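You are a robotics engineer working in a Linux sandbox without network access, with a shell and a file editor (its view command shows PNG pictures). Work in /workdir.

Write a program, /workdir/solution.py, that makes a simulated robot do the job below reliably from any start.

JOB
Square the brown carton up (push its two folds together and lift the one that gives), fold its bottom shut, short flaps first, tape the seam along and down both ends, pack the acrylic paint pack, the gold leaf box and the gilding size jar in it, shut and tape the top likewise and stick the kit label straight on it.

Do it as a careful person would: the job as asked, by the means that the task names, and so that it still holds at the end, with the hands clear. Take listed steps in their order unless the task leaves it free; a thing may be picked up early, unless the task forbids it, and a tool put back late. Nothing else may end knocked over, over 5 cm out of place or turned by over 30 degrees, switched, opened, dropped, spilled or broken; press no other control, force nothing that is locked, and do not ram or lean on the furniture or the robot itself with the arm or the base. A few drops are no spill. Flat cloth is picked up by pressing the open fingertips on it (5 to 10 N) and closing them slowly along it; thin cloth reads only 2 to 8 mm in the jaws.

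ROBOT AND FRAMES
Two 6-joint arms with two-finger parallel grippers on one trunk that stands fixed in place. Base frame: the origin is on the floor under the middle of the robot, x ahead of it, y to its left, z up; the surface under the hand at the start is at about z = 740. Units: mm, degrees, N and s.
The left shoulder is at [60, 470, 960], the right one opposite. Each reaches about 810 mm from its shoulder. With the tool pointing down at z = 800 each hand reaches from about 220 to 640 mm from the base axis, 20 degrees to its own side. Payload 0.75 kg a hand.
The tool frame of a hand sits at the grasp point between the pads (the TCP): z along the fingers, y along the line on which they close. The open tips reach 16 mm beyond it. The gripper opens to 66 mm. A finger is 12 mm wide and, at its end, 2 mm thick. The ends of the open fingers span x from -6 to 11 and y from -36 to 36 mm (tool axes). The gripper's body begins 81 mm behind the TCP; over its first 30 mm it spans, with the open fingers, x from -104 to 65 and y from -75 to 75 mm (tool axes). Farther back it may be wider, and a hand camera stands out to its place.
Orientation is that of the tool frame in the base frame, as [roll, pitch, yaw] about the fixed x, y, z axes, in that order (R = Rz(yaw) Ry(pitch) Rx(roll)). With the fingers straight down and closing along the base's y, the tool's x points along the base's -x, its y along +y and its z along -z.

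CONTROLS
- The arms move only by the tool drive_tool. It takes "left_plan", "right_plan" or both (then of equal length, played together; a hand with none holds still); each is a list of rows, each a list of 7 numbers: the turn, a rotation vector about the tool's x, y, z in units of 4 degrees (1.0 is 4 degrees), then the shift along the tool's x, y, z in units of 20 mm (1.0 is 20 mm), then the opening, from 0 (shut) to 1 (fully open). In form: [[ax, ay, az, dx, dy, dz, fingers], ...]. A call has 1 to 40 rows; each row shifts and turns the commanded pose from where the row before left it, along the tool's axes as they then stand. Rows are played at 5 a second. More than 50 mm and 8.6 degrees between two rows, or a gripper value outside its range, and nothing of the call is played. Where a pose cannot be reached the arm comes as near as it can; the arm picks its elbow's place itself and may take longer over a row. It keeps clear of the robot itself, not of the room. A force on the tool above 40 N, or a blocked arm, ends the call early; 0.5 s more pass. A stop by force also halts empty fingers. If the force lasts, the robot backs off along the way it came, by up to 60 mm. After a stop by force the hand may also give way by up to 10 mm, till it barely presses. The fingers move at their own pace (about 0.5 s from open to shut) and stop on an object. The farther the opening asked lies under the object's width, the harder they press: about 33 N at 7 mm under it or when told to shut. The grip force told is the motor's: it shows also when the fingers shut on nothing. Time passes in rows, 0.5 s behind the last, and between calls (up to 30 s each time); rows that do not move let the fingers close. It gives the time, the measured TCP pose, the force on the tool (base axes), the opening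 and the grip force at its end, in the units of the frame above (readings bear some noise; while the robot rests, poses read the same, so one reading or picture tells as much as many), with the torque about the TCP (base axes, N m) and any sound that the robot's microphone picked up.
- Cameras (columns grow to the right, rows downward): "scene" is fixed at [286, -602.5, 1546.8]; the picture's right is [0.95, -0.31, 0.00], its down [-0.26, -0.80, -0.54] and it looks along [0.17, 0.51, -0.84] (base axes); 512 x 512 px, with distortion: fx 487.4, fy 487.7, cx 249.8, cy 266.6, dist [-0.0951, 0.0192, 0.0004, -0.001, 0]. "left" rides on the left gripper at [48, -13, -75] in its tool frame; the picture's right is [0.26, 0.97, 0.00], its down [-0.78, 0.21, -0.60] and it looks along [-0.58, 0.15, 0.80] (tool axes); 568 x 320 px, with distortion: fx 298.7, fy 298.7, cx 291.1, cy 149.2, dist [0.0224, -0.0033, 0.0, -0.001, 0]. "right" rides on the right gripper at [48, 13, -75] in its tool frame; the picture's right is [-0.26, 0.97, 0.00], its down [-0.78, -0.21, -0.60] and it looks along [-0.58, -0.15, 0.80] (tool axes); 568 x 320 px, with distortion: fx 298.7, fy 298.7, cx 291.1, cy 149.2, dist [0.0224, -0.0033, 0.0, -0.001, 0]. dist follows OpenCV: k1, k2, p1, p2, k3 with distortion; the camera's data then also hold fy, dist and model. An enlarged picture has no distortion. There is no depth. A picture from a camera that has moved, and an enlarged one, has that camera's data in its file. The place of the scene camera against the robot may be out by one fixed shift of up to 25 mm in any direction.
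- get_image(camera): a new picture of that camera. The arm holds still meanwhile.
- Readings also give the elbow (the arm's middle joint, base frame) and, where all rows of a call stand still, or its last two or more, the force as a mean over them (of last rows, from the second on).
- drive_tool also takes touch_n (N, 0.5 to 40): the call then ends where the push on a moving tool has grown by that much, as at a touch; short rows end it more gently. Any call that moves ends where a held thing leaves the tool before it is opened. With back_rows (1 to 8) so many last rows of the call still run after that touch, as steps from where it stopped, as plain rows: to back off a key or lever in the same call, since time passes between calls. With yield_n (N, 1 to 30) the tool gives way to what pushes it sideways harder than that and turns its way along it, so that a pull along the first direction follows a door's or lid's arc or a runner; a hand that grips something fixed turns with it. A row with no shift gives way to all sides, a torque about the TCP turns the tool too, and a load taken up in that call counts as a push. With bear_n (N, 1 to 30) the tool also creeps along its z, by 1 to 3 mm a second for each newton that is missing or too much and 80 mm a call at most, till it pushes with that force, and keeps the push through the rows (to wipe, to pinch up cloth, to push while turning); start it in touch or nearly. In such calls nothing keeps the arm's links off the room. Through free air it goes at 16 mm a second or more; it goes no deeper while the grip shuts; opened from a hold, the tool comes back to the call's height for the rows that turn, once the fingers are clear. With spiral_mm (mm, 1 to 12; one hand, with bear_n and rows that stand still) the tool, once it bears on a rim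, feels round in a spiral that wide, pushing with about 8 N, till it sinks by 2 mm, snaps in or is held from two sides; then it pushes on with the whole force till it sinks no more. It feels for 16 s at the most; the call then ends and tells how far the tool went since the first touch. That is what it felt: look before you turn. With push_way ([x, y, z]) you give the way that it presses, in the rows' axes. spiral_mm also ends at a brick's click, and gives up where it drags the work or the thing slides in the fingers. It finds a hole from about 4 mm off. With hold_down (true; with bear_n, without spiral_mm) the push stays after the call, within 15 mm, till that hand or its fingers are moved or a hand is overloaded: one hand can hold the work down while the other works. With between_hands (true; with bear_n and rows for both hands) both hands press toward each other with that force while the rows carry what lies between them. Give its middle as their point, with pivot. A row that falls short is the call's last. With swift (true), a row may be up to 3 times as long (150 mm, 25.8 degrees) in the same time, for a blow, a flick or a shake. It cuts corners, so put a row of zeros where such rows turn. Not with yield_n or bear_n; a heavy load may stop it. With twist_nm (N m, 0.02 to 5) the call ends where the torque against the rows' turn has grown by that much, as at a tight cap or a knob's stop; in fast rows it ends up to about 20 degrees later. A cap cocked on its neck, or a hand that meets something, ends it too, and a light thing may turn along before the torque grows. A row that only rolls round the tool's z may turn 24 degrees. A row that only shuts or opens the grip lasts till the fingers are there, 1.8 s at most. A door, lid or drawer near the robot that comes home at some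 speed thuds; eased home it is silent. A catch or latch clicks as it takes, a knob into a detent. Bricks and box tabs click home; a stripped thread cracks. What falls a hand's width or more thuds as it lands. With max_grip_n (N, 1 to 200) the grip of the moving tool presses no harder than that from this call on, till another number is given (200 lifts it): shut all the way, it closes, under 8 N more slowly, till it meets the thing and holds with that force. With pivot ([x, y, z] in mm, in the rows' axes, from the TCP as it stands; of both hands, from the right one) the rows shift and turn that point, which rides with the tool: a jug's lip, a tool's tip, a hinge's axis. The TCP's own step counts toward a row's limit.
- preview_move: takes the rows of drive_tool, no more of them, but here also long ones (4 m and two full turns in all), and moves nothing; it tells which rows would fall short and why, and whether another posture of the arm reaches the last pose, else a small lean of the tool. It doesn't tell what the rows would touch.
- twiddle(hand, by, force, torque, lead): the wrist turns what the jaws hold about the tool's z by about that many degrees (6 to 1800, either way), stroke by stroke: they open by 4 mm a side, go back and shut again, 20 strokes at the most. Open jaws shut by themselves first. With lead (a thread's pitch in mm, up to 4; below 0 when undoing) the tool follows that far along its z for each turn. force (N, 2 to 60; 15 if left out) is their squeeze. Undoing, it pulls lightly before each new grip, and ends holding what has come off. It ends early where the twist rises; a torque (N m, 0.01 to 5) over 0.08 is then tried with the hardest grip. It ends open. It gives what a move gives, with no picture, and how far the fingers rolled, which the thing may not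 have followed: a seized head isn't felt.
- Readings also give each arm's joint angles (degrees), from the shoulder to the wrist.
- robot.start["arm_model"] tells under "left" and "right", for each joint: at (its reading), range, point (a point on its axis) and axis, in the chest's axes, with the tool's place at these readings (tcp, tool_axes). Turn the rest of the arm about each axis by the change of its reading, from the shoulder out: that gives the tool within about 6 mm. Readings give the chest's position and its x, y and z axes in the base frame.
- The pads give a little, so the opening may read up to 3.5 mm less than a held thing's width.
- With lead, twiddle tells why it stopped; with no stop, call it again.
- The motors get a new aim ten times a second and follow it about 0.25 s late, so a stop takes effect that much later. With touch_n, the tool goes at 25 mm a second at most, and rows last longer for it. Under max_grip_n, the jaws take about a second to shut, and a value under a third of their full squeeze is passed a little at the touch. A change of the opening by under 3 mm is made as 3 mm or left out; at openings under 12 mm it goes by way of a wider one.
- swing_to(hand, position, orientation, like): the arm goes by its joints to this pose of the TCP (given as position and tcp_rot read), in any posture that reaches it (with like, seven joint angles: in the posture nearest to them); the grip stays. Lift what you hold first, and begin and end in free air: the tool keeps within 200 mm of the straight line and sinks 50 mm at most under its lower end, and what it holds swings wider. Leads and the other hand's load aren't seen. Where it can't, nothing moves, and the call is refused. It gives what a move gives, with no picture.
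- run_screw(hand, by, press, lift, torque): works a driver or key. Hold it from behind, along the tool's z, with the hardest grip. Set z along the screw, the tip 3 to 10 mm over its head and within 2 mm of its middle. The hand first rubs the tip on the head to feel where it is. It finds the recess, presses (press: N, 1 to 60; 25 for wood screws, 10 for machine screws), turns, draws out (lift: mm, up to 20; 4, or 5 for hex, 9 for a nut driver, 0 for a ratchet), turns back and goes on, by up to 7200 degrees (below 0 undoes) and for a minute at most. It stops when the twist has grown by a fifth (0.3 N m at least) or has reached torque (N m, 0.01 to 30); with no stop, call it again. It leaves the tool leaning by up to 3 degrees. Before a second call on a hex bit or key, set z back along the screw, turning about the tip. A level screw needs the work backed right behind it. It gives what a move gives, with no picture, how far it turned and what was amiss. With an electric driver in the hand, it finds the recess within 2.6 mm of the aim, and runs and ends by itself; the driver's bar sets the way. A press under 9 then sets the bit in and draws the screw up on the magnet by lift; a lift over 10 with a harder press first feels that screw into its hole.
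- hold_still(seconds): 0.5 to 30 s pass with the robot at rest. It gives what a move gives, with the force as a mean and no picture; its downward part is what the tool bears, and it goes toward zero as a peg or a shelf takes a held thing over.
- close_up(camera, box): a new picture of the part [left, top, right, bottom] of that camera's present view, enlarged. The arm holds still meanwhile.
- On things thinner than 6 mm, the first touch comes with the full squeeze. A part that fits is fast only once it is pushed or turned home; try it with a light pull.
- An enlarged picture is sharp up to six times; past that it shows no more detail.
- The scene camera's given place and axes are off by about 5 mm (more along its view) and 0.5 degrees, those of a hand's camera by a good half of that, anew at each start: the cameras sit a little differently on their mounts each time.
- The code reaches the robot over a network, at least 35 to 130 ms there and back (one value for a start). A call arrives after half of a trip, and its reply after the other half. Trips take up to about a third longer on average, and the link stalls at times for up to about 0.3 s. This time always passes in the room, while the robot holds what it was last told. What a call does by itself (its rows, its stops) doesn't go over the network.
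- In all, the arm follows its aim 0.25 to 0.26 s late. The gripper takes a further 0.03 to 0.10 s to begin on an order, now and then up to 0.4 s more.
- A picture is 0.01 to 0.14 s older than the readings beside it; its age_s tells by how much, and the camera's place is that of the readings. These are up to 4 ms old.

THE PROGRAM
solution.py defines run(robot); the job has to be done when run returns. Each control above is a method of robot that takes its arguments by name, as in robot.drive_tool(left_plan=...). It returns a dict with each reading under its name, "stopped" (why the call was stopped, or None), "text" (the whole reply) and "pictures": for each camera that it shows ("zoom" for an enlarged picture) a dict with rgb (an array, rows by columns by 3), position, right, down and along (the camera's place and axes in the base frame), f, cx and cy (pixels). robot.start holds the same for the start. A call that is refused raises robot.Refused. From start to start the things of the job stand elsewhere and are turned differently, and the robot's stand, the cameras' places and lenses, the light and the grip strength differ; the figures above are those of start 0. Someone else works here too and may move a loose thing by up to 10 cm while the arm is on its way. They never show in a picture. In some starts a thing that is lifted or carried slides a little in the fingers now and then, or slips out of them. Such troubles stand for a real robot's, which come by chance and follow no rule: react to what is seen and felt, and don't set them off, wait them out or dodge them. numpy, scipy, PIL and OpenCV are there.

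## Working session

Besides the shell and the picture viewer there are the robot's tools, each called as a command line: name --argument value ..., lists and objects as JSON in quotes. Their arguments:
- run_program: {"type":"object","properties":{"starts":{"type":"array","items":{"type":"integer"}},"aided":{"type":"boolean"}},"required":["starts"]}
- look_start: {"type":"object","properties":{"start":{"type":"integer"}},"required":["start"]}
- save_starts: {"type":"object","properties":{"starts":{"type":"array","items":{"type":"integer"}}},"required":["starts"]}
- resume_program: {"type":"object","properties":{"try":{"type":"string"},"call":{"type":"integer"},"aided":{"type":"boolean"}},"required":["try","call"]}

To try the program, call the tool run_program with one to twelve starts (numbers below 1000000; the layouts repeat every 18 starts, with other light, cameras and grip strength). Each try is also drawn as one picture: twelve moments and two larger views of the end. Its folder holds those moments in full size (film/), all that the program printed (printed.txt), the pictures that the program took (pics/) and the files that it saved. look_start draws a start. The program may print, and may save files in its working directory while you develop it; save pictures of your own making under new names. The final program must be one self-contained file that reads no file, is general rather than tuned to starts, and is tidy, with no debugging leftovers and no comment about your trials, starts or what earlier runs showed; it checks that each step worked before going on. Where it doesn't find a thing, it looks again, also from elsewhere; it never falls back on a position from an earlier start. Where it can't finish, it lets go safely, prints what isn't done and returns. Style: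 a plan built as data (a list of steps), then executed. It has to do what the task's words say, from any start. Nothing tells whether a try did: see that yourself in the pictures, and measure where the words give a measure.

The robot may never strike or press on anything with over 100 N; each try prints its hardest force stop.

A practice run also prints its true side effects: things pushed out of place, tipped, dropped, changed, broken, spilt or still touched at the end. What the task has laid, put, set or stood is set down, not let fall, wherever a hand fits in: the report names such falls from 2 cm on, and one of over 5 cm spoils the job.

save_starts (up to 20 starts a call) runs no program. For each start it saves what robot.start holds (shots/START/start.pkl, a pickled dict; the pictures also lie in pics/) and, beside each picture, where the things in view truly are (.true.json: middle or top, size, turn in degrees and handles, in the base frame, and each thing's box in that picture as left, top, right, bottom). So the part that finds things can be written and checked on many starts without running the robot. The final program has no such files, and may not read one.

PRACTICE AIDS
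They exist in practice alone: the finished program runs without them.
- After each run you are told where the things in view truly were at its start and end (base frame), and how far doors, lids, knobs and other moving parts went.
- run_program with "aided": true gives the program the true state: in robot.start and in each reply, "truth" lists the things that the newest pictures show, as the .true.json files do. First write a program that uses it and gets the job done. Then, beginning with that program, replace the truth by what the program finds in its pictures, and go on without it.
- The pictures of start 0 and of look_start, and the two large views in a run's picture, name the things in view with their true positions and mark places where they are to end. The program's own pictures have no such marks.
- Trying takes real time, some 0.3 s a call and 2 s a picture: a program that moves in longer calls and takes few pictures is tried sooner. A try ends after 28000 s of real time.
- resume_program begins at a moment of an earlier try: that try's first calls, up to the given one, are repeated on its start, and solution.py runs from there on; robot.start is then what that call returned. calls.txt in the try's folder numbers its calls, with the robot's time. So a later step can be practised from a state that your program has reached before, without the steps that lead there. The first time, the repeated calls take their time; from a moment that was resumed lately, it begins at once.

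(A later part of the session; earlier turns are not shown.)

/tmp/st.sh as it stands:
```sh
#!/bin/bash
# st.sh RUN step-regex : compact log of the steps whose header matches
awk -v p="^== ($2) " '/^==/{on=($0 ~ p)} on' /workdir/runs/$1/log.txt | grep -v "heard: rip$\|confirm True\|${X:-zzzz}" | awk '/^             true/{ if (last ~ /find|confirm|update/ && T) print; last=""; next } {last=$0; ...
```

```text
truly, at the end (base frame, mm): brown carton middle [440.0, -121.0, 792.0], turned -59.0 degrees; kit label middle [349.0, -176.0, 845.0], turned -149.0 degrees; brown carton right top flap middle [410.0, -222.0, 839.0], turned to 89.9 degrees (shut 90.0, open 0.0); brown carton back top flap middle [344.0, -185.0, 843.0], turned to 90.2 degrees (shut 90.0, open 0.0); brown carton right wall middle [431.0, -254.0, 792.0], turned to 88.2 degrees (shut 90.0, open 0.0); brown carton front top flap middle [407.0, -141.0, 843.0], turned to 90.2 degrees (shut 90.0, open 0.0); brown carton back wall middle [311.0, -205.0, 792.0], turned to 91.8 degrees (shut 90.0, open 0.0); brown carton left top flap middle [341.0, -104.0, 839.0], turned to 89.9 degrees (shut 90.0, open 0.0); red tape gun middle [530.0, -622.0, 769.0], turned -4.0 degrees
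truly, parts that move: brown carton left wall turns from 90 (shut) to 0 (open) degrees: 2 at the start, 2 to 132.7 on the way, 88.2 at the end; brown carton left bottom flap turns from 90 (shut) to 0 (open) degrees: 0 at the start, 0 to 121.5 on the way, 89.7 at the end; brown carton front bottom flap turns from 90 (shut) to 0 (open) degrees: 0 at the start, -0.3 to 90.3 on the way, 90 at the end; brown carton back wall turns from 90 (shut) to 0 (open) degrees: 178 at the start, 47.3 to 178 on the way, 91.8 at the end; brown carton back bottom flap turns from 90 (shut) to 0 (open) degrees: 0 at the start, 0 to 90.3 on the way, 90 at the end; brown carton left top flap turns from 90 (shut) to 0 (open) degrees: 0 at the start, -60.7 to 118.8 on the way, 89.9 at the end; brown carton front top flap turns from 90 (shut) to 0 (open) degrees: 0 at the start, -61.8 to 90.3 on the way, 90.2 at the end; brown carton right wall turns from 90 (shut) to 0 (open) degrees: 2 at the start, 2 to 132.7 on the way, 88.2 at the end

start 1012: the program ran to its end; ended at 1511 s after 771 calls; force stops 0; side effects: none; picture: runs/112_start1012/film.png
truly, at the start (base frame, mm): acrylic paint pack middle [449.0, 241.0, 754.0], turned -100.0 degrees; brown carton inside top [429.0, -160.0, 818.0], turned -94.0 degrees; gold leaf box middle [330.0, 33.0, 756.0], turned 97.0 degrees; gilding size jar middle [418.0, 95.0, 760.0], turned 103.0 degrees; kit label middle [555.0, 90.0, 815.0], turned -90.0 degrees; brown carton back bottom flap middle [375.0, -306.0, 751.0], turned to 0.0 degrees (shut 90.0, open 0.0); brown carton front bottom flap middle [385.0, -157.0, 742.0], turned to 0.0 degrees (shut 90.0, open 0.0); brown carton back wall middle [464.0, -312.0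, 751.0], turned to 178.0 degrees (shut 90.0, open 0.0); brown carton left bottom flap middle [391.0, -127.0, 748.0], turned to 0.0 degrees (shut 90.0, open 0.0); brown carton left wall middle [476.0, -133.0, 748.0], turned to 2.0 degrees (shut 90.0, open 0.0); brown carton back top flap middle [553.0, -318.0, 751.0], turned to 0.0 degrees (shut 90.0, open 0.0); brown carton front top flap middle [563.0, -169.0, 742.0], turned to 0.0 degrees (shut 90.0, open 0.0); brown carton left top flap middle [561.0, -138.0, 748.0], turned to 0.0 degrees (shut 90.0, open 0.0); red tape gun middle [474.0, -516.0, 769.0], turned 10.0 degrees; label feeder middle [581.0, 90.0, 777.0], turned -90.0 degrees; leaflet middle [809.0, -230.0, 873.0], turned -90.0 degrees
truly, at the end (base frame, mm): brown carton middle [422.0, -121.0, 792.0], turned -58.0 degrees; kit label middle [333.0, -179.0, 845.0], turned -149.0 degrees; red tape gun middle [480.0, -514.0, 769.0], turned 9.0 degrees
truly, parts that move: brown carton back bottom flap turns from 90 (shut) to 0 (open) degrees: 0 at the start, 0 to 90.3 on the way, 90 at the end; brown carton front bottom flap turns from 90 (shut) to 0 (open) degrees: 0 at the start, -0.4 to 90.3 on the way, 90 at the end; brown carton back wall turns from 90 (shut) to 0 (open) degrees: 178 at the start, 45 to 178 on the way, 90.8 at the end; brown carton left bottom flap turns from 90 (shut) to 0 (open) degrees: 0 at the start, 0 to 122.9 on the way, 89.7 at the end; brown carton left wall turns from 90 (shut) to 0 (open) degrees: 2 at the start, 2 to 135 on the way, 89.2 at the end; brown carton back top flap turns from 90 (shut) to 0 (open) degrees: 0 at the start, -65.8 to 90.3 on the way, 90.2 at the end; brown carton front top flap turns from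 90 (shut) to 0 (open) degrees: 0 at the start, -60.5 to 90.3 on the way, 90.2 at the end; brown carton left top flap turns from 90 (shut) to 0 (open) degrees: 0 at the start, -62.9 to 117.1 on the way, 89.9 at the end

start 1015: the program ran to its end; ended at 1593 s after 779 calls; force stops 0; side effects: none; picture: runs/112_start1015/film.png
truly, at the start (base frame, mm): brown carton middle [522.0, -16.0, 742.0], turned -97.0 degrees; acrylic paint pack middle [398.0, 305.0, 754.0], turned -95.0 degrees; brown carton inside top [478.0, -11.0, 818.0], turned -97.0 degrees; gold leaf box middle [350.0, 167.0, 756.0], turned -64.0 degrees; gilding size jar middle [547.0, 320.0, 760.0], turned -120.0 degrees; kit label middle [585.0, 182.0, 815.0], turned -67.0 degrees; brown carton back bottom flap middle [415.0, -154.0, 751.0], turned to 0.0 degrees (shut 90.0, open 0.0); brown carton front bottom flap middle [434.0, -5.0, 742.0], turned to 0.0 degrees (shut 90.0, open 0.0); brown carton left bottom flap middle [441.0, 24.0, 748.0], turned to 0.0 degrees (shut 90.0, open 0.0); brown carton back wall middle [503.0, -165.0, 751.0], turned to 178.0 degrees (shut 90.0, open 0.0); brown carton left wall middle [526.0, 14.0, 748.0], turned to 2.0 degrees (shut 90.0, open 0.0); brown carton back top flap middle [591.0, -176.0, 751.0], turned to 0.0 degrees (shut 90.0, open 0.0); brown carton left top flap middle [610.0, 3.0, 748.0], turned to 0.0 degrees (shut 90.0, open 0.0); brown carton front top flap middle [610.0, -27.0, 742.0], turned to 0.0 degrees (shut 90.0, open 0.0); label feeder middle [609.0, 193.0, 777.0], turned -67.0 degrees; red tape gun middle [497.0, -381.0, 769.0], turned -1.0 degrees
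truly, at the end (base frame, mm): brown carton middle [428.0, -116.0, 792.0], turned -56.0 degrees; kit label middle [343.0, -179.0, 845.0], turned -145.0 degrees; brown carton right top flap middle [403.0, -219.0, 839.0], turned to 89.9 degrees (shut 90.0, open 0.0); brown carton back top flap middle [335.0, -185.0, 843.0], turned to 90.2 degrees (shut 90.0, open 0.0); brown carton right wall middle [425.0, -250.0, 792.0], turned to 87.9 degrees (shut 90.0, open 0.0); red tape gun middle [522.0, -392.0, 769.0], turned -9.0 degrees; brown carton front top flap middle [396.0, -138.0, 843.0], turned to 90.2 degrees (shut 90.0, open 0.0); brown carton back wall middle [303.0, -206.0, 792.0], turned to 92.1 degrees (shut 90.0, open 0.0); brown carton left top flap middle [329.0, -104.0, 839.0], turned to 89.9 degrees (shut 90.0, open 0.0)
truly, parts that move: brown carton back bottom flap turns from 90 (shut) to 0 (open) degrees: 0 at the start, -0.7 to 90.3 on the way, 90 at the end; brown carton front bottom flap turns from 90 (shut) to 0 (open) degrees: 0 at the start, 0 to 90.3 on the way, 90 at the end; brown carton left bottom flap turns from 90 (shut) to 0 (open) degrees: 0 at the start, 0 to 123.3 on the way, 89.7 at the end; brown carton back wall turns from 90 (shut) to 0 (open) degrees: 178 at the start, 47.7 to 178 on the way, 92.1 at the end; brown carton left wall turns from 90 (shut) to 0 (open) degrees: 2 at the start, 2 to 132.3 on the way, 87.9 at the end; brown carton back top flap turns from 90 (shut) to 0 (open) degrees: 0 at the start, -65.1 to 90.3 on the way, 90.2 at the end; brown carton left top flap turns from 90 (shut) to 0 (open) degrees: 0 at the start, -61.7 to 123.2 on the way, 89.9 at the end; brown carton front top flap turns from 90 (shut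) to 0 (open) degrees: 0 at the start, -61 to 90.3 on the way, 90.2 at the end

start 1016: the program ran to its end; ended at 1549 s after 788 calls; force stops 0; side effects: none; picture: runs/112_start1016/film.png
truly, at the start (base frame, mm): brown carton middle [460.0, -75.0, 742.0], turned -90.0 degrees; acrylic paint pack middle [429.0, 278.0, 754.0], turned -23.0 degrees; brown carton inside top [415.0, -75.0, 818.0], turned -90.0 degrees; gold leaf box middle [326.0, 116.0, 756.0], turned -108.0 degrees; gilding size jar middle [459.0, 153.0, 760.0], turned -18.0 degrees; kit label middle [555.0, 140.0, 815.0], turned -90.0 degrees; brown carton left bottom flap middle [375.0, -45.0, 748.0], turned to 0.0 degrees (shut 90.0, open 0.0); brown carton front bottom flap middle [371.0, -75.0, 742.0], turned to 0.0 degrees (shut 90.0, open 0.0); brown carton back bottom flap middle [371.0, -225.0, 751.0], turned to 0.0 degrees (shut 90.0, open 0.0); brown carton left wall middle [460.0, -45.0, 748.0], turned to 2.0 degrees (shut 90.0, open 0.0); brown carton right bottom flap middle [375.0, -255.0, 744.0], turned to -0.0 degrees (shut 90.0, open 0.0); brown carton back wall middle [460.0, -225.0, 751.0], turned to 178.0 degrees (shut 90.0, open 0.0); brown carton right wall middle [460.0, -255.0, 744.0], turned to 2.0 degrees (shut 90.0, open 0.0); brown carton left top flap middle [545.0, -45.0, 748.0], turned to 0.0 degrees (shut 90.0, open 0.0); brown carton front top flap middle [549.0, -75.0, 742.0], turned to 0.0 degrees (shut 90.0, open 0.0); brown carton back top flap middle [549.0, -225.0, 751.0], turned to 0.0 degrees (shut 90.0, open 0.0)
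truly, at the end (base frame, mm): brown carton middle [431.0, -113.0, 792.0], turned -57.0 degrees; kit label middle [343.0, -175.0, 845.0], turned -147.0 degrees; red tape gun middle [477.0, -466.0, 769.0], turned 11.0 degrees
truly, parts that move: brown carton left bottom flap turns from 90 (shut) to 0 (open) degrees: 0 at the start, 0 to 120.5 on the way, 89.7 at the end; brown carton front bottom flap turns from 90 (shut) to 0 (open) degrees: 0 at the start, 0 to 90.3 on the way, 90 at the end; brown carton back bottom flap turns from 90 (shut) to 0 (open) degrees: 0 at the start, 0 to 90.3 on the way, 90 at the end; brown carton left wall turns from 90 (shut) to 0 (open) degrees: 2 at the start, 2 to 133.3 on the way, 87.5 at the end; brown carton right bottom flap turns from 90 (shut) to 0 (open) degrees: -0 at the start, -0 to 127.9 on the way, 89.7 at the end; brown carton back wall turns from 90 (shut) to 0 (open) degrees: 178 at the start, 46.7 to 178 on the way, 92.5 at the end; brown carton right wall turns from 90 (shut) to 0 (open) degrees: 2 at the start, 2 to 133.3 on the way, 87.5 at the end; brown carton left top flap turns from 90 (shut) to 0 (open) degrees: 0 at the start, -60.7 to 119.1 on the way, 89.9 at the end

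start 1018: the program ran to its end; ended at 1509 s after 762 calls; force stops 0; side effects: none; picture: runs/112_start1018/film.png
truly, at the start (base frame, mm): acrylic paint pack middle [420.0, 303.0, 754.0], turned -58.0 degrees; brown carton inside top [463.0, -51.0, 818.0], turned -128.0 degrees; gold leaf box middle [338.0, 129.0, 756.0], turned 168.0 degrees; gilding size jar middle [313.0, 271.0, 760.0], turned -34.0 degrees; kit label middle [565.0, 180.0, 815.0], turned -90.0 degrees; brown carton back bottom flap middle [335.0, -141.0, 751.0], turned to 0.0 degrees (shut 90.0, open 0.0); brown carton right bottom flap middle [320.0, -168.0, 744.0], turned to -0.0 degrees (shut 90.0, open 0.0); brown carton front bottom flap middle [428.0, -24.0, 742.0], turned to 0.0 degrees (shut 90.0, open 0.0); label feeder middle [591.0, 180.0, 777.0], turned -90.0 degrees; brown carton left bottom flap middle [450.0, -2.0, 748.0], turned to 0.0 degrees (shut 90.0, open 0.0); brown carton back wall middle [405.0, -196.0, 751.0], turned to 178.0 degrees (shut 90.0, open 0.0); brown carton right wall middle [387.0, -220.0, 744.0], turned to 2.0 degrees (shut 90.0, open 0.0); brown carton left wall middle [517.0, -55.0, 748.0], turned to 2.0 degrees (shut 90.0, open 0.0); brown carton back top flap middle [475.0, -251.0, 751.0], turned to 0.0 degrees (shut 90.0, open 0.0); brown carton right top flap middle [453.0, -273.0, 744.0], turned to -0.0 degrees (shut 90.0, open 0.0); brown carton front top flap middle [568.0, -134.0, 742.0], turned to 0.0 degrees (shut 90.0, open 0.0)
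truly, at the end (base frame, mm): brown carton middle [429.0, -117.0, 792.0], turned -58.0 degrees; kit label middle [344.0, -174.0, 845.0], turned -147.0 degrees; red tape gun middle [490.0, -468.0, 769.0], turned 28.0 degrees; brown carton right top flap middle [401.0, -218.0, 839.0], turned to 89.9 degrees (shut 90.0, open 0.0); brown carton right wall middle [422.0, -250.0, 792.0], turned to 88.2 degrees (shut 90.0, open 0.0); brown carton back top flap middle [334.0, -182.0, 843.0], turned to 90.1 degrees (shut 90.0, open 0.0); brown carton back wall middle [301.0, -202.0, 792.0], turned to 91.8 degrees (shut 90.0, open 0.0)
truly, parts that move: brown carton back bottom flap turns from 90 (shut) to 0 (open) degrees: 0 at the start, -0.6 to 90.3 on the way, 90 at the end; brown carton right bottom flap turns from 90 (shut) to 0 (open) degrees: -0 at the start, -0 to 126 on the way, 89.7 at the end; brown carton front bottom flap turns from 90 (shut) to 0 (open) degrees: 0 at the start, -0.1 to 90.3 on the way, 90 at the end; brown carton left bottom flap turns from 90 (shut) to 0 (open) degrees: 0 at the start, 0 to 118.3 on the way, 89.7 at the end; brown carton back wall turns from 90 (shut) to 0 (open) degrees: 178 at the start, 47.8 to 178 on the way, 91.8 at the end; brown carton right wall turns from 90 (shut) to 0 (open) degrees: 2 at the start, 2 to 132.2 on the way, 88.2 at the end; brown carton left wall turns from 90 (shut) to 0 (open) degrees: 2 at the start, 2 to 132.2 on the way, 88.2 at the end; brown carton back top flap turns from 90 (shut) to 0 (open) degrees: 0 at the start, -62.8 to 90.2 on the way, 90.1 at the end

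start 1020: the program ran to its end; ended at 2048 s after 1192 calls; force stops 0; side effects: none; picture: runs/112_start1020/film.png
truly, at the start (base frame, mm): brown carton middle [460.0, -175.0, 742.0], turned -90.0 degrees; acrylic paint pack middle [579.0, 152.0, 754.0], turned -165.0 degrees; brown carton inside top [415.0, -175.0, 818.0], turned -90.0 degrees; gold leaf box middle [447.0, 45.0, 756.0], turned -19.0 degrees; gilding size jar middle [299.0, 116.0, 760.0], turned -87.0 degrees; kit label middle [555.0, 40.0, 815.0], turned -90.0 degrees; brown carton left bottom flap middle [375.0, -145.0, 748.0], turned to 0.0 degrees (shut 90.0, open 0.0); brown carton front bottom flap middle [371.0, -175.0, 742.0], turned to 0.0 degrees (shut 90.0, open 0.0); brown carton left wall middle [460.0, -145.0, 748.0], turned to 2.0 degrees (shut 90.0, open 0.0); brown carton back bottom flap middle [371.0, -325.0, 751.0], turned to 0.0 degrees (shut 90.0, open 0.0); label feeder middle [581.0, 40.0, 777.0], turned -90.0 degrees; brown carton right bottom flap middle [375.0, -355.0, 744.0], turned to -0.0 degrees (shut 90.0, open 0.0); brown carton back wall middle [460.0, -325.0, 751.0], turned to 178.0 degrees (shut 90.0, open 0.0); brown carton left top flap middle [545.0, -145.0, 748.0], turned to 0.0 degrees (shut 90.0, open 0.0); brown carton front top flap middle [549.0, -175.0, 742.0], turned to 0.0 degrees (shut 90.0, open 0.0); brown carton right wall middle [460.0, -355.0, 744.0], turned to 2.0 degrees (shut 90.0, open 0.0)
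truly, at the end (base frame, mm): brown carton middle [431.0, -119.0, 792.0], turned -57.0 degrees; kit label middle [343.0, -178.0, 845.0], turned -146.0 degrees; red tape gun middle [482.0, -563.0, 769.0], turned 9.0 degrees; brown carton right top flap middle [405.0, -221.0, 839.0], turned to 89.9 degrees (shut 90.0, open 0.0); brown carton right wall middle [427.0, -253.0, 792.0], turned to 87.6 degrees (shut 90.0, open 0.0); brown carton back top flap middle [338.0, -187.0, 843.0], turned to 90.2 degrees (shut 90.0, open 0.0); brown carton back wall middle [306.0, -208.0, 792.0], turned to 92.4 degrees (shut 90.0, open 0.0)
truly, parts that move: brown carton left bottom flap turns from 90 (shut) to 0 (open) degrees: 0 at the start, 0 to 121.1 on the way, 89.7 at the end; brown carton front bottom flap turns from 90 (shut) to 0 (open) degrees: 0 at the start, -0.5 to 90.3 on the way, 90 at the end; brown carton left wall turns from 90 (shut) to 0 (open) degrees: 2 at the start, 2 to 132.8 on the way, 87.6 at the end; brown carton back bottom flap turns from 90 (shut) to 0 (open) degrees: 0 at the start, -0.4 to 90.3 on the way, 90 at the end; brown carton right bottom flap turns from 90 (shut) to 0 (open) degrees: -0 at the start, -0 to 125 on the way, 89.7 at the end; brown carton back wall turns from 90 (shut) to 0 (open) degrees: 178 at the start, 47.2 to 178 on the way, 92.4 at the end; brown carton left top flap turns from 90 (shut) to 0 (open) degrees: 0 at the start, -60.5 to 116.5 on the way, 89.9 at the end; brown carton front top flap turns from 90 (shut) to 0 (open) degrees: 0 at the start, -62.6 to 90.3 on the way, 90.2 at the end
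Setback at 'pack the acrylic paint pack': the acrylic paint pack does not stay in one place
Setback at 'pack the acrylic paint pack': the acrylic paint pack does not stay in one place
Setback at 'pack the acrylic paint pack': the acrylic paint pack does not stay in one place
Setback at 'pack the acrylic paint pack': the acrylic paint pack does not stay in one place

start 1025: the program ran to its end; ended at 1875 s after 951 calls; force stops 0; side effects: none; picture: runs/112_start1025/film.png
truly, at the start (base frame, mm): brown carton middle [343.0, -105.0, 742.0], turned -66.0 degrees; acrylic paint pack middle [489.0, 272.0, 754.0], turned -168.0 degrees; brown carton inside top [303.0, -123.0, 818.0], turned -66.0 degrees; gold leaf box middle [292.0, 84.0, 756.0], turned -106.0 degrees; gilding size jar middle [425.0, 126.0, 760.0], turned -41.0 degrees; kit label middle [535.0, 144.0, 815.0], turned -100.0 degrees; brown carton back wall middle [405.0, -241.0, 751.0], turned to 178.0 degrees (shut 90.0, open 0.0); brown carton back bottom flap middle [324.0, -278.0, 751.0], turned to 0.0 degrees (shut 90.0, open 0.0); brown carton back top flap middle [486.0, -204.0, 751.0], turned to 0.0 degrees (shut 90.0, open 0.0); brown carton left wall middle [331.0, -77.0, 748.0], turned to 2.0 degrees (shut 90.0, open 0.0); brown carton front bottom flap middle [262.0, -141.0, 742.0], turned to 0.0 degrees (shut 90.0, open 0.0); brown carton front top flap middle [424.0, -68.0, 742.0], turned to 0.0 degrees (shut 90.0, open 0.0); brown carton left bottom flap middle [253.0, -112.0, 748.0], turned to 0.0 degrees (shut 90.0, open 0.0); brown carton left top flap middle [408.0, -42.0, 748.0], turned to 0.0 degrees (shut 90.0, open 0.0); label feeder middle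 [560.0, 140.0, 777.0], turned -100.0 degrees; red tape gun middle [458.0, -493.0, 769.0], turned -5.0 degrees
truly, at the end (base frame, mm): brown carton middle [412.0, -61.0, 792.0], turned -62.0 degrees; acrylic paint pack middle [324.0, -64.0, 761.0], turned -149.0 degrees; gold leaf box middle [341.0, -148.0, 763.0], turned -152.0 degrees; gilding size jar middle [405.0, -109.0, 768.0], turned 107.0 degrees; kit label middle [535.0, 144.0, 815.0], turned -100.0 degrees; brown carton left top flap middle [285.0, 10.0, 872.0], turned to -30.0 degrees (shut 90.0, open 0.0); brown carton right top flap middle [407.0, -210.0, 873.0], turned to -28.6 degrees (shut 90.0, open 0.0); brown carton back top flap middle [277.0, -141.0, 881.0], turned to -5.0 degrees (shut 90.0, open 0.0); brown carton front top flap middle [416.0, -59.0, 881.0], turned to -6.0 degrees (shut 90.0, open 0.0); brown carton left wall middle [295.0, -6.0, 793.0], turned to 87.4 degrees (shut 90.0, open 0.0); brown carton back wall middle [280.0, -140.0, 793.0], turned to 92.6 degrees (shut 90.0, open 0.0); brown carton right wall middle [397.0, -194.0, 793.0], turned to 87.4 degrees (shut 90.0, open 0.0); brown carton left bottom flap middle [315.0, -39.0, 746.0], turned to 89.7 degrees (shut 90.0, open 0.0); brown carton back bottom flap middle [314.0, -122.0, 742.0], turned to 89.9 degrees (shut 90.0, open 0.0); brown carton front bottom flap middle [378.0, -79.0, 742.0], turned to 89.9 degrees (shut 90.0, open 0.0); brown carton right bottom flap middle [377.0, -161.0, 746.0], turned to 89.7 degrees (shut 90.0, open 0.0)
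truly, parts that move: brown carton back wall turns from 90 (shut) to 0 (open) degrees: 178 at the start, 47.1 to 178 on the way, 92.6 at the end; brown carton back bottom flap turns from 90 (shut) to 0 (open) degrees: 0 at the start, -0.9 to 90.3 on the way, 89.9 at the end; brown carton back top flap turns from 90 (shut) to 0 (open) degrees: 0 at the start, -65.8 to 3.2 on the way, -5 at the end; brown carton left wall turns from 90 (shut) to 0 (open) degrees: 2 at the start, 2 to 132.9 on the way, 87.4 at the end; brown carton front bottom flap turns from 90 (shut) to 0 (open) degrees: 0 at the start, -0.2 to 90.3 on the way, 89.9 at the end; brown carton front top flap turns from 90 (shut) to 0 (open) degrees: 0 at the start, -65.1 to 1.1 on the way, -6 at the end; brown carton left bottom flap turns from 90 (shut) to 0 (open) degrees: 0 at the start, 0 to 120.5 on the way, 89.7 at the end; brown carton left top flap turns from 90 (shut) to 0 (open) degrees: 0 at the start, -55.4 to 0.4 on the way, -30 at the end
Setback at 'tape the bottom': it has not worked
Setback at 'pack the acrylic paint pack': a move was stopped: stopped in row 6 (left hand): the held thing left the tool; the commanded pose is now the measured one
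Setback at 'fold the short top flaps': it has not worked
Setback at 'fold the short top flaps': it has not worked
Setback at 'fold the short top flaps': it has not worked
Setback at 'fold the short top flaps': it has not worked
Setback at 'fold the short top flaps': it has not worked
Setback at 'fold the short top flaps': it has not worked

start 1035: the program ran to its end; ended at 1580 s after 783 calls; force stops 1, the hardest at 40 N; side effects: none; picture: runs/112_start1035/film.png
truly, at the start (base frame, mm): brown carton middle [480.0, -207.0, 742.0], turned -94.0 degrees; acrylic paint pack middle [413.0, 233.0, 754.0], turned 4.0 degrees; brown carton inside top [435.0, -204.0, 818.0], turned -94.0 degrees; gold leaf box middle [355.0, -13.0, 756.0], turned -67.0 degrees; gilding size jar middle [448.0, 4.0, 760.0], turned 25.0 degrees; kit label middle [587.0, 25.0, 815.0], turned -59.0 degrees; brown carton back bottom flap middle [380.0, -350.0, 751.0], turned to 0.0 degrees (shut 90.0, open 0.0); brown carton front bottom flap middle [391.0, -200.0, 742.0], turned to 0.0 degrees (shut 90.0, open 0.0); brown carton left bottom flap middle [397.0, -170.0, 748.0], turned to 0.0 degrees (shut 90.0, open 0.0); brown carton right bottom flap middle [381.0, -380.0, 744.0], turned to -0.0 degrees (shut 90.0, open 0.0); brown carton back wall middle [468.0, -356.0, 751.0], turned to 178.0 degrees (shut 90.0, open 0.0); brown carton left wall middle [482.0, -177.0, 748.0], turned to 2.0 degrees (shut 90.0, open 0.0); brown carton right wall middle [466.0, -387.0, 744.0], turned to 2.0 degrees (shut 90.0, open 0.0); label feeder middle [609.0, 38.0, 777.0], turned -59.0 degrees; brown carton back top flap middle [557.0, -363.0, 751.0], turned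 to 0.0 degrees (shut 90.0, open 0.0); brown carton left top flap middle [567.0, -184.0, 748.0], turned to 0.0 degrees (shut 90.0, open 0.0)
truly, at the end (base frame, mm): brown carton middle [433.0, -147.0, 792.0], turned -54.0 degrees; kit label middle [352.0, -212.0, 845.0], turned -142.0 degrees; brown carton right top flap middle [412.0, -251.0, 839.0], turned to 89.9 degrees (shut 90.0, open 0.0); brown carton back top flap middle [343.0, -220.0, 843.0], turned to 90.2 degrees (shut 90.0, open 0.0); brown carton right wall middle [435.0, -281.0, 792.0], turned to 87.5 degrees (shut 90.0, open 0.0); brown carton front top flap middle [402.0, -169.0, 843.0], turned to 90.2 degrees (shut 90.0, open 0.0); brown carton back wall middle [312.0, -242.0, 792.0], turned to 92.5 degrees (shut 90.0, open 0.0); brown carton left top flap middle [334.0, -138.0, 839.0], turned to 89.9 degrees (shut 90.0, open 0.0); red tape gun middle [495.0, -585.0, 769.0], turned -3.0 degrees
truly, parts that move: brown carton back bottom flap turns from 90 (shut) to 0 (open) degrees: 0 at the start, 0 to 90.3 on the way, 90 at the end; brown carton front bottom flap turns from 90 (shut) to 0 (open) degrees: 0 at the start, -0.9 to 90.3 on the way, 90 at the end; brown carton left bottom flap turns from 90 (shut) to 0 (open) degrees: 0 at the start, 0 to 121.7 on the way, 89.7 at the end; brown carton right bottom flap turns from 90 (shut) to 0 (open) degrees: -0 at the start, -0 to 126.6 on the way, 89.7 at the end; brown carton back wall turns from 90 (shut) to 0 (open) degrees: 178 at the start, 46.3 to 178 on the way, 92.5 at the end; brown carton left wall turns from 90 (shut) to 0 (open) degrees: 2 at the start, 2 to 133.7 on the way, 87.5 at the end; brown carton right wall turns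 from 90 (shut) to 0 (open) degrees: 2 at the start, 2 to 133.7 on the way, 87.5 at the end; brown carton back top flap turns from 90 (shut) to 0 (open) degrees: 0 at the start, -65.2 to 90.3 on the way, 90.2 at the end
Setback at 'make room for the label': a move was stopped: stopped in row 13 (left hand): the force on the tool passed its limit at 40 N (the readings are from after the stop); the commanded pose is now the measured one

start 1053: the program ran to its end; ended at 1722 s after 909 calls; force stops 1, the hardest at 40 N; side effects: none; picture: runs/112_start1053/film.png
truly, at the start (base frame, mm): brown carton middle [480.0, -207.0, 742.0], turned -94.0 degrees; acrylic paint pack middle [413.0, 233.0, 754.0], turned 4.0 degrees; brown carton inside top [435.0, -203.0, 818.0], turned -94.0 degrees; gold leaf box middle [355.0, -13.0, 756.0], turned -67.0 degrees; gilding size jar middle [448.0, 4.0, 760.0], turned 25.0 degrees; kit label middle [587.0, 25.0, 815.0], turned -59.0 degrees; brown carton front bottom flap middle [391.0, -200.0, 742.0], turned to 0.0 degrees (shut 90.0, open 0.0); brown carton left bottom flap middle [397.0, -170.0, 748.0], turned to 0.0 degrees (shut 90.0, open 0.0); brown carton back bottom flap middle [380.0, -350.0, 751.0], turned to 0.0 degrees (shut 90.0, open 0.0); brown carton left wall middle [482.0, -177.0, 748.0], turned to 2.0 degrees (shut 90.0, open 0.0); brown carton right bottom flap middle [381.0, -380.0, 744.0], turned to -0.0 degrees (shut 90.0, open 0.0); brown carton back wall middle [468.0, -356.0, 751.0], turned to 178.0 degrees (shut 90.0, open 0.0); brown carton right wall middle [466.0, -387.0, 744.0], turned to 2.0 degrees (shut 90.0, open 0.0); brown carton left top flap middle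 [567.0, -183.0, 748.0], turned to 0.0 degrees (shut 90.0, open 0.0); brown carton front top flap middle [568.0, -214.0, 742.0], turned to 0.0 degrees (shut 90.0, open 0.0); brown carton back top flap middle [557.0, -363.0, 751.0], turned to 0.0 degrees (shut 90.0, open 0.0)
truly, at the end (base frame, mm): brown carton middle [441.0, -149.0, 792.0], turned -55.0 degrees; kit label middle [359.0, -216.0, 845.0], turned -143.0 degrees; brown carton right top flap middle [418.0, -252.0, 839.0], turned to 89.9 degrees (shut 90.0, open 0.0); brown carton back top flap middle [350.0, -220.0, 843.0], turned to 90.2 degrees (shut 90.0, open 0.0); brown carton right wall middle [442.0, -283.0, 792.0], turned to 87.5 degrees (shut 90.0, open 0.0); brown carton front top flap middle [410.0, -171.0, 843.0], turned to 90.2 degrees (shut 90.0, open 0.0); brown carton back wall middle [319.0, -242.0, 792.0], turned to 92.5 degrees (shut 90.0, open 0.0); brown carton left top flap middle [342.0, -138.0, 839.0], turned to 89.9 degrees (shut 90.0, open 0.0); red tape gun middle [493.0, -587.0, 769.0], turned -4.0 degrees
truly, parts that move: brown carton front bottom flap turns from 90 (shut) to 0 (open) degrees: 0 at the start, -0.1 to 90.3 on the way, 90 at the end; brown carton left bottom flap turns from 90 (shut) to 0 (open) degrees: 0 at the start, 0 to 124.7 on the way, 89.7 at the end; brown carton back bottom flap turns from 90 (shut) to 0 (open) degrees: 0 at the start, -0.5 to 90.3 on the way, 90 at the end; brown carton left wall turns from 90 (shut) to 0 (open) degrees: 2 at the start, 2 to 133.3 on the way, 87.5 at the end; brown carton right bottom flap turns from 90 (shut) to 0 (open) degrees: -0 at the start, -0 to 129.4 on the way, 89.7 at the end; brown carton back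 wall turns from 90 (shut) to 0 (open) degrees: 178 at the start, 46.7 to 178 on the way, 92.5 at the end; brown carton right wall turns from 90 (shut) to 0 (open) degrees: 2 at the start, 2 to 133.3 on the way, 87.5 at the end; brown carton left top flap turns from 90 (shut) to 0 (open) degrees: 0 at the start, -61.4 to 121.1 on the way, 89.9 at the end
Setback at 'make room for the label': a move was stopped: stopped in row 13 (left hand): the force on the tool passed its limit at 40 N (the readings are from after the stop); the commanded pose is now the measured one
```

```bash
cd /workdir; T=1 W=180 /tmp/st.sh 112_start1025 '16|17' | head -60
```

```text
== 16 draw it over for taping (call 644, t 1270)
 659 take l [228 64 884] e[0.4 -3.3 0.1] r0.4 F[-3 6 2] w2.4 | r [451 -91 883] e[-1.5 -3.4 -0.7] r0.9 F[-7 -4 4] w2.4
 661 move l [253 -138 900] e[-0.5 -0.4 6.3] r1.1 F[-4 16 -3] w2.4 | r [486 -185 893] e[-1 -2.4 -0.8] r0.6 F[-14 -5 -1] w2.4
 664 find None [168/185 d0.7 n11 p3] up [370.7 -155.9 792.2] az 123.5 tilt 0 sh 93 fl [-8 5 -7 -35] [90 90 90 90]
 true up [370.4 -156.9 792.3] az 124.1 tilt 0 sh 92 fl [-8 -30 -8 -37] [0 90 90 90]
== 17 fold the short top flaps (call 667, t 1320)
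 681 fold l [321 -104 818] e[0.9 2.5 1.5] r1.0 F[6 -16 -3] w0.0 | r [398 -226 812] e[1.5 -4.2 -4.2] r0.7 F[-5 -1 2] w0.0
 683 find None [116/128 d0.8 n16 p3] up [336.7 -99.4 792.2] az 119.8 tilt 0 sh 93 fl [-8 76 -9 -25] [90 90 90 90]
 true up [336.4 -100.1 792.3] az 120.3 tilt 0 sh 92 fl [-8 -30 -8 -29] [90 90 90 90]
!! Setback at 'fold the short top flaps': it has not worked
 true up [338.1 -101.9 792.3] az 120.3 tilt 0 sh 92 fl [-8 -30 -8 -29] [90 90 90 90]
 688 away r [446 -299 985] e[1.1 -2.2 -2.5] r0.4 F[-8 0 -3] w12.6
 689 away l [270 -38 989] e[-3.1 -0.8 -3.6] r1.3 F[3 -10 0] w11.6
 689 find None [130/137 d0.8 n1 p3] up [336.6 -99.2 792.2] az 119.7 tilt 0 sh 93 fl [-8 76 -8 -26] [90 90 90 90]
 true up [336.3 -100.1 792.3] az 120.3 tilt 0 sh 92 fl [-8 -30 -8 -29] [90 90 90 0]
== 16 draw it over for taping (call 692, t 1386)
 706 take l [219 -71 896] e[-2.5 -2.6 1.9] r0.7 F[-3 10 2] w2.6 | r [450 -130 892] e[-1.4 0.4 -2] r0.4 F[2 0 2] w2.4
 707 move l [253 -136 900] e[-0.4 1.3 6.3] r0.8 F[-5 17 -2] w2.4 | r [485 -183 894] e[-1.2 -0.1 0.3] r0.5 F[-15 -4 -1] w2.4
 710 find None [165/181 d0.7 n1 p3] up [371.8 -161.4 792.2] az 123.6 tilt 0 sh 93 fl [-8 76 -6 -28] [90 90 90 90]
 true up [371.7 -162.6 792.3] az 124.2 tilt 0 sh 92 fl [-8 -30 -7 -29] [90 90 0 90]
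 713 find None [164/181 d0.7 n1 p3] up [371.7 -161.3 792.2] az 123.6 tilt 0 sh 93 fl [-8 76 -6 -29] [90 90 90 90]
 true up [371.7 -162.6 792.3] az 124.2 tilt 0 sh 92 fl [-8 -30 -7 -29] [90 90 0 90]
== 17 fold the short top flaps (call 716, t 1424)
 716 find None [164/182 d0.7 n1 p3] up [371.7 -161.3 792.2] az 123.6 tilt 0 sh 93 fl [-7 76 -6 -28] [90 90 90 90]
 true up [371.7 -162.6 792.3] az 124.2 tilt 0 sh 92 fl [-8 -30 -7 -29] [90 90 0 90]
 731 fold l [323 -109 818] e[1.6 2.9 1.5] r1.4 F[6 -17 -3] w0.0 | r [400 -231 812] e[2.3 -3.2 -4.7] r0.5 F[0 1 3] w0.0
 733 find None [116/126 d0.7 n16 p3] up [337.9 -102.9 792.2] az 120.0 tilt 0 sh 93 fl [-8 76 -9 -25] [90 90 90 90]
 true up [337.7 -103.4 792.3] az 120.4 tilt 0 sh 92 fl [-8 -30 -7 -29] [90 90 90 90]
!! Setback at 'fold the short top flaps': it has not worked
 true up [339.4 -105.2 792.3] az 120.4 tilt 0 sh 92 fl [-8 -30 -7 -29] [90 90 90 90]
 738 away r [444 -300 984] e[-2.2 2.2 -2.6] r0.6 F[-8 0 -2] w12.8
 739 away l [274 -43 988] e[-0.7 -0.3 -4.4] r0.6 F[3 -9 -1] w12.1
 739 find None [133/140 d0.7 n1 p3] up [337.8 -102.6 792.2] az 119.9 tilt 0 sh 93 fl [-8 76 -7 -25] [90 90 90 90]
 true up [337.7 -103.5 792.3] az 120.4 tilt 0 sh 92 fl [-8 -30 -7 -29] [90 90 90 0]
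== 16 draw it over for taping (call 742, t 1484)
 756 take l [221 -70 896] e[-2.4 1.7 2] r0.4 F[-4 10 1] w2.4 | r [456 -137 895] e[3.4 -3.3 0.9] r0.5 F[10 2 3] w2.4
 757 move l [251 -136 897] e[-2.5 1.2 3.5] r0.5 F[-5 18 -1] w2.4 | r [489 -188 895] e[2.6 -4.9 1.3] r0.6 F[-14 -4 0] w2.4
 762 find None [170/184 d0.7 n1 p3] up [370.9 -159.9 792.2] az 124.9 tilt 0 sh 93 fl [-8 76 -6 -28] [90 90 90 90]
 true up [370.7 -161.1 792.6] az 125.4 tilt 0 sh 92 fl [-8 -30 -7 -29] [90 90 0 90]
 765 find None [170/185 d0.7 n1 p3] up [370.9 -159.9 792.2] az 124.9 tilt 0 sh 93 fl [-8 76 -6 -28] [90 90 90 90]
 true up [370.7 -161.1 792.6] az 125.4 tilt 0 sh 92 fl [-8 -30 -7 -29] [90 90 0 90]
== 17 fold the short top flaps (call 768, t 1522)
 768 find None [169/185 d0.7 n1 p3] up [370.9 -159.9 792.2] az 124.9 tilt 0 sh 93 fl [-8 76 -6 -28] [90 90 90 90]
 true up [370.7 -161.1 792.6] az 125.4 tilt 0 sh 92 fl [-8 -30 -7 -29] [90 90 0 90]
 785 fold l [321 -110 819] e[1.8 1.3 2.8] r1.2 F[6 -14 -4] w0.0 | r [402 -228 813] e[4 -3.1 -3.7] r0.6 F[1 1 3] w0.0
 787 find None [118/132 d0.7 n16 p3] up [335.5 -103.3 792.2] az 121.1 tilt 0 sh 93 fl [-8 76 -8 -24] [90 90 90 90]
 true up [335.3 -104.1 792.6] az 121.6 tilt 0 sh 92 fl [-8 -30 -7 -29] [90 90 90 90]
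!! Setback at 'fold the short top flaps': it has not worked
 true up [337 -105.9 792.6] az 121.6 tilt 0 sh 92 fl [-8 -30 -7 -29] [90 90 90 90]
 792 away r [449 -301 986] e[0.2 -1.9 -0.9] r0.4 F[-10 -1 -2] w12.1
 793 away l [269 -43 991] e[-1.4 1.3 -2.1] r0.7 F[4 -10 0] w12.2
 793 find None [135/141 d0.7 n1 p3] up [335.5 -103.3 792.2] az 121.0 tilt 0 sh 93 fl [-8 76 -7 -25] [90 90 90 90]
 true up [335.3 -104.1 792.6] az 121.6 tilt 0 sh 92 fl [-8 -30 -7 -29] [90 90 90 90]
== 16 draw it over for taping (call 796, t 1584)
 810 take l [222 -74 895] e[1.1 0.5 1.2] r0.3 F[-2 8 1] w2.4 | r [453 -133 896] e[2.1 -1.5 2.4] r0.4 F[-1 -3 3] w2.4
 811 move l [254 -137 898] e[0.2 0.7 4.1] r0.4 F[-5 18 -2] w2.4 | r [488 -183 897] e[1.4 -0.6 2.8] r0.7 F[-13 -4 0] w2.4
 816 find None [162/179 d0.7 n1 p3] up [371.4 -159.3 792.2] az 123.9 tilt 0 sh 93 fl [-8 76 -7 -28] [90 90 90 90]
 true up [371.4 -160.4 792.8] az 124.5 tilt 0 sh 93 fl [-8 -30 -7 -29] [90 90 0 90]
 819 find None [164/178 d0.7 n1 p3] up [371.3 -159.3 792.2] az 123.9 tilt 0 sh 93 fl [-8 76 -7 -28] [90 90 90 90]
 true up [371.4 -160.4 792.8] az 124.5 tilt 0 sh 93 fl [-8 -30 -7 -29] [90 90 0 90]
```

```bash
cd /workdir; W=150 /tmp/st.sh 112_start1020 '13' | head -24; for r in 1017 1035 1053; do W=190 /tmp/st.sh 112_start$r '21' | head -12; done
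```

```text
== 13 pack the acrylic paint pack (call 538, t 1104)
 540 confirm False [28/37 d1.3 n1 p2] acrylic paint pack [570.5 355.8] 0 err [0.4 -3.8] 0.2
 542 find None [25/28 d1.6 n2 p2] acrylic paint pack [566.6 365.1] -1 err [-3.5 5.6] -1.2
 548 confirm False [28/38 d1.3 n1 p2] acrylic paint pack [570.6 355.9] 0 err [0.5 -3.6] 0.1
 550 find None [27/28 d1.5 n1 p2] acrylic paint pack [566.3 362.6] 2 err [-3.7 3] 1.5
 556 confirm False [28/38 d1.3 n1 p2] acrylic paint pack [570.6 355.9] 1 err [0.6 -3.6] 0.3
 558 find None [23/29 d1.3 n6 p2] acrylic paint pack [566.4 361.7] 1 err [-3.7 2.2] 0.5
 564 confirm False [28/38 d1.3 n1 p2] acrylic paint pack [570.6 355.8] 0 err [0.5 -3.7] 0.2
 566 find None [22/28 d1.7 n6 p2] acrylic paint pack [566.2 362.4] 1 err [-3.8 2.9] 0.6
 572 confirm False [28/38 d1.3 n1 p2] acrylic paint pack [570.6 356] 0 err [0.5 -3.6] 0.3
 574 find None [26/28 d1.8 n2 p2] acrylic paint pack [566.3 365.5] -0 err [-3.7 5.9] -0.3
 580 confirm False [28/38 d1.3 n1 p2] acrylic paint pack [570.6 355.9] 0 err [0.5 -3.7] 0.2
 582 find None [24/28 d1.6 n2 p2] acrylic paint pack [566.4 365.6] 0 err [-3.6 6.1] -0.1
!! Setback at 'pack the acrylic paint pack': the acrylic paint pack does not stay in one place
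 true up [353.2 -21.1 792.5] az 106.7 tilt 0 sh 92 fl [-34 -33 -34 0] [90 90 90 0]
 589 away r [393 -627 1169] e[0.5 -2 -2.3] r0.4 F[-6 2 -6] w65.9
 590 away l [489 308 918] e[0.9 -0.7 0.2] r0.2 F[0 0 -4] w65.7
 590 find None [226/246 d0.6 n1 p3] up [354.8 -18.2 792.2] az 107.0 tilt 0 sh 92 fl [-34 -28 -35 -36] [90 90 90 90]
 596 find None [220/243 d0.6 n1 p3] up [355.3 -18.1 792.2] az 107.0 tilt 0 sh 92 fl [-34 -29 -36 -33] [90 90 90 90]
 599 find None [220/242 d0.7 n1 p3] up [355.7 -18.1 792.2] az 107.0 tilt 0 sh 92 fl [-34 -29 -35 -32] [90 90 90 90]
 602 find None [219/242 d0.7 n1 p3] up [356 -18.1 792.2] az 107.0 tilt 0 sh 92 fl [-34 -29 -34 -31] [90 90 90 90]
 605 find None [219/240 d0.7 n1 p3] up [356.1 -18 792.2] az 107.1 tilt 0 sh 92 fl [-34 -29 -35 -31] [90 90 90 90]
== 13 pack the acrylic paint pack (call 608, t 1176)
 609 find None [27/28 d1.4 n5 p2] acrylic paint pack [566.1 363.8] 1 err [-3.9 4.3] 1.3
== 21 make room for the label (call 784, t 1590)
 784 find None [154/189 d0.8 n2 p3] label feeder [584.6 18.6] 29 err [-2 1] -1.0
 808 take l [307 -69 819] e[0.1 0.1 -1.1] r0.1 F[-9 14 5] w49.0 | r [426 -255 822] e[-1.8 0.5 1.7] r0.3 F[15 -8 -5] w48.1
 809 move l [311 -110 838] e[6.2 0 17.6] r2.1 F[-16 27 20] w48.7 | r [437 -288 841] e[1.9 2.3 21.1] r1.1 F[-2 -14 26] w49.3
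 STOP stopped in row 1 (left hand): the force on the tool passed its limit at 45 N (the readings are from after the stop); the commanded pose is now the measured one
!! Setback at 'make room for the label': a move was stopped: stopped in row 1 (left hand): the force on the tool passed its limit at 45 N (the readings are from after the stop); the commande
 true up [381.9 -195.2 792.2] az 125.0 tilt 0 sh 92 fl [90 0 90 90] [90 0 0 0]
 812 away r [439 -288 898] e[0.4 2.9 5.3] r1.4 F[1 0 -5] w60.6
 813 away l [312 -116 901] e[0.4 -3.8 13.1] r1.4 F[0 0 -5] w60.9
 813 find None [210/225 d0.6 n1 p3] up [378.7 -201.7 792.2] az 124.0 tilt 0 sh 92 fl [90 90 90 90] [90 90 90 90]
== 21 make room for the label (call 721, t 1454)
 721 find None [152/184 d0.9 n2 p3] label feeder [584.8 19.1] 30 err [-1.3 2.2] -0.8
 742 take l [309 -68 820] e[0.9 2.1 -0.4] r0.1 F[-7 11 5] w48.1 | r [427 -254 820] e[-1.7 2.4 0.2] r0.6 F[10 -11 -5] w48.5
 STOP stopped in row 13 (left hand): the force on the tool passed its limit at 40 N (the readings are from after the stop); the commanded pose is now the measured one
 743 move l [311 -110 841] e[0 0 0] r0.0 F[0 2 1] w48.1 | r [437 -287 841] e[0 0 0] r0.0 F[0 -1 0] w46.5
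!! Setback at 'make room for the label': a move was stopped: stopped in row 13 (left hand): the force on the tool passed its limit at 40 N (the readings are from after the stop); the command
 true up [372.6 -195.5 792.2] az 125.8 tilt 0 sh 92 fl [90 0 90 90] [0 0 0 0]
 745 away r [440 -286 897] e[3.1 0.9 6.4] r1.4 F[0 0 -5] w58.4
 746 away l [312 -110 905] e[0.6 -0.8 14.2] r1.7 F[1 0 -5] w60.3
 746 find None [86/96 d1.1 n6 p3] up [372.4 -199.6 792.2] az 126.3 tilt 0 sh 92 fl [90 90 90 90] [90 90 90 90]
== 21 make room for the label (call 800, t 1544)
 800 find None [173/186 d0.7 n1 p3] label feeder [586 18.6] 30 err [-1.5 1.4] -0.4
 812 confirm False [47/47 d1.3 n1 p3] up [367.9 -158.7 792.2] az 122.6 tilt 0 sh 91 fl [90 90 90 90] [90 90 90 90]
 815 find None [47/47 d1.3 n1 p3] up [367.9 -158.7 792.2] az 122.6 tilt 0 sh 91 fl [90 90 90 90] [90 90 90 90]
 831 take l [308 -65 821] e[0 0.1 0.3] r0.0 F[-7 11 3] w46.7 | r [427 -251 820] e[-1 1.6 -0.4] r0.3 F[10 -10 -5] w48.6
 STOP stopped in row 13 (left hand): the force on the tool passed its limit at 40 N (the readings are from after the stop); the commanded pose is now the measured one
 832 move l [312 -112 842] e[0 0 0] r0.0 F[0 0 1] w47.0 | r [436 -288 842] e[0 0 0] r0.0 F[0 -1 1] w46.4
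!! Setback at 'make room for the label': a move was stopped: stopped in row 13 (left hand): the force on the tool passed its limit at 40 N (the readings are from after the stop); the command
 true up [378.5 -193 792.2] az 125.3 tilt 0 sh 92 fl [90 90 90 90] [0 0 0 0]
 834 away r [438 -287 898] e[2.5 0.5 5.9] r1.3 F[-1 -1 -4] w58.6
 835 away l [312 -115 906] e[0.6 -3.6 13.9] r1.3 F[-1 1 -5] w58.9
 835 find None [298/307 d0.4 n5 p3] up [376.7 -197.8 792.2] az 125.1 tilt 0 sh 92 fl [90 90 90 90] [90 90 90 90]
```

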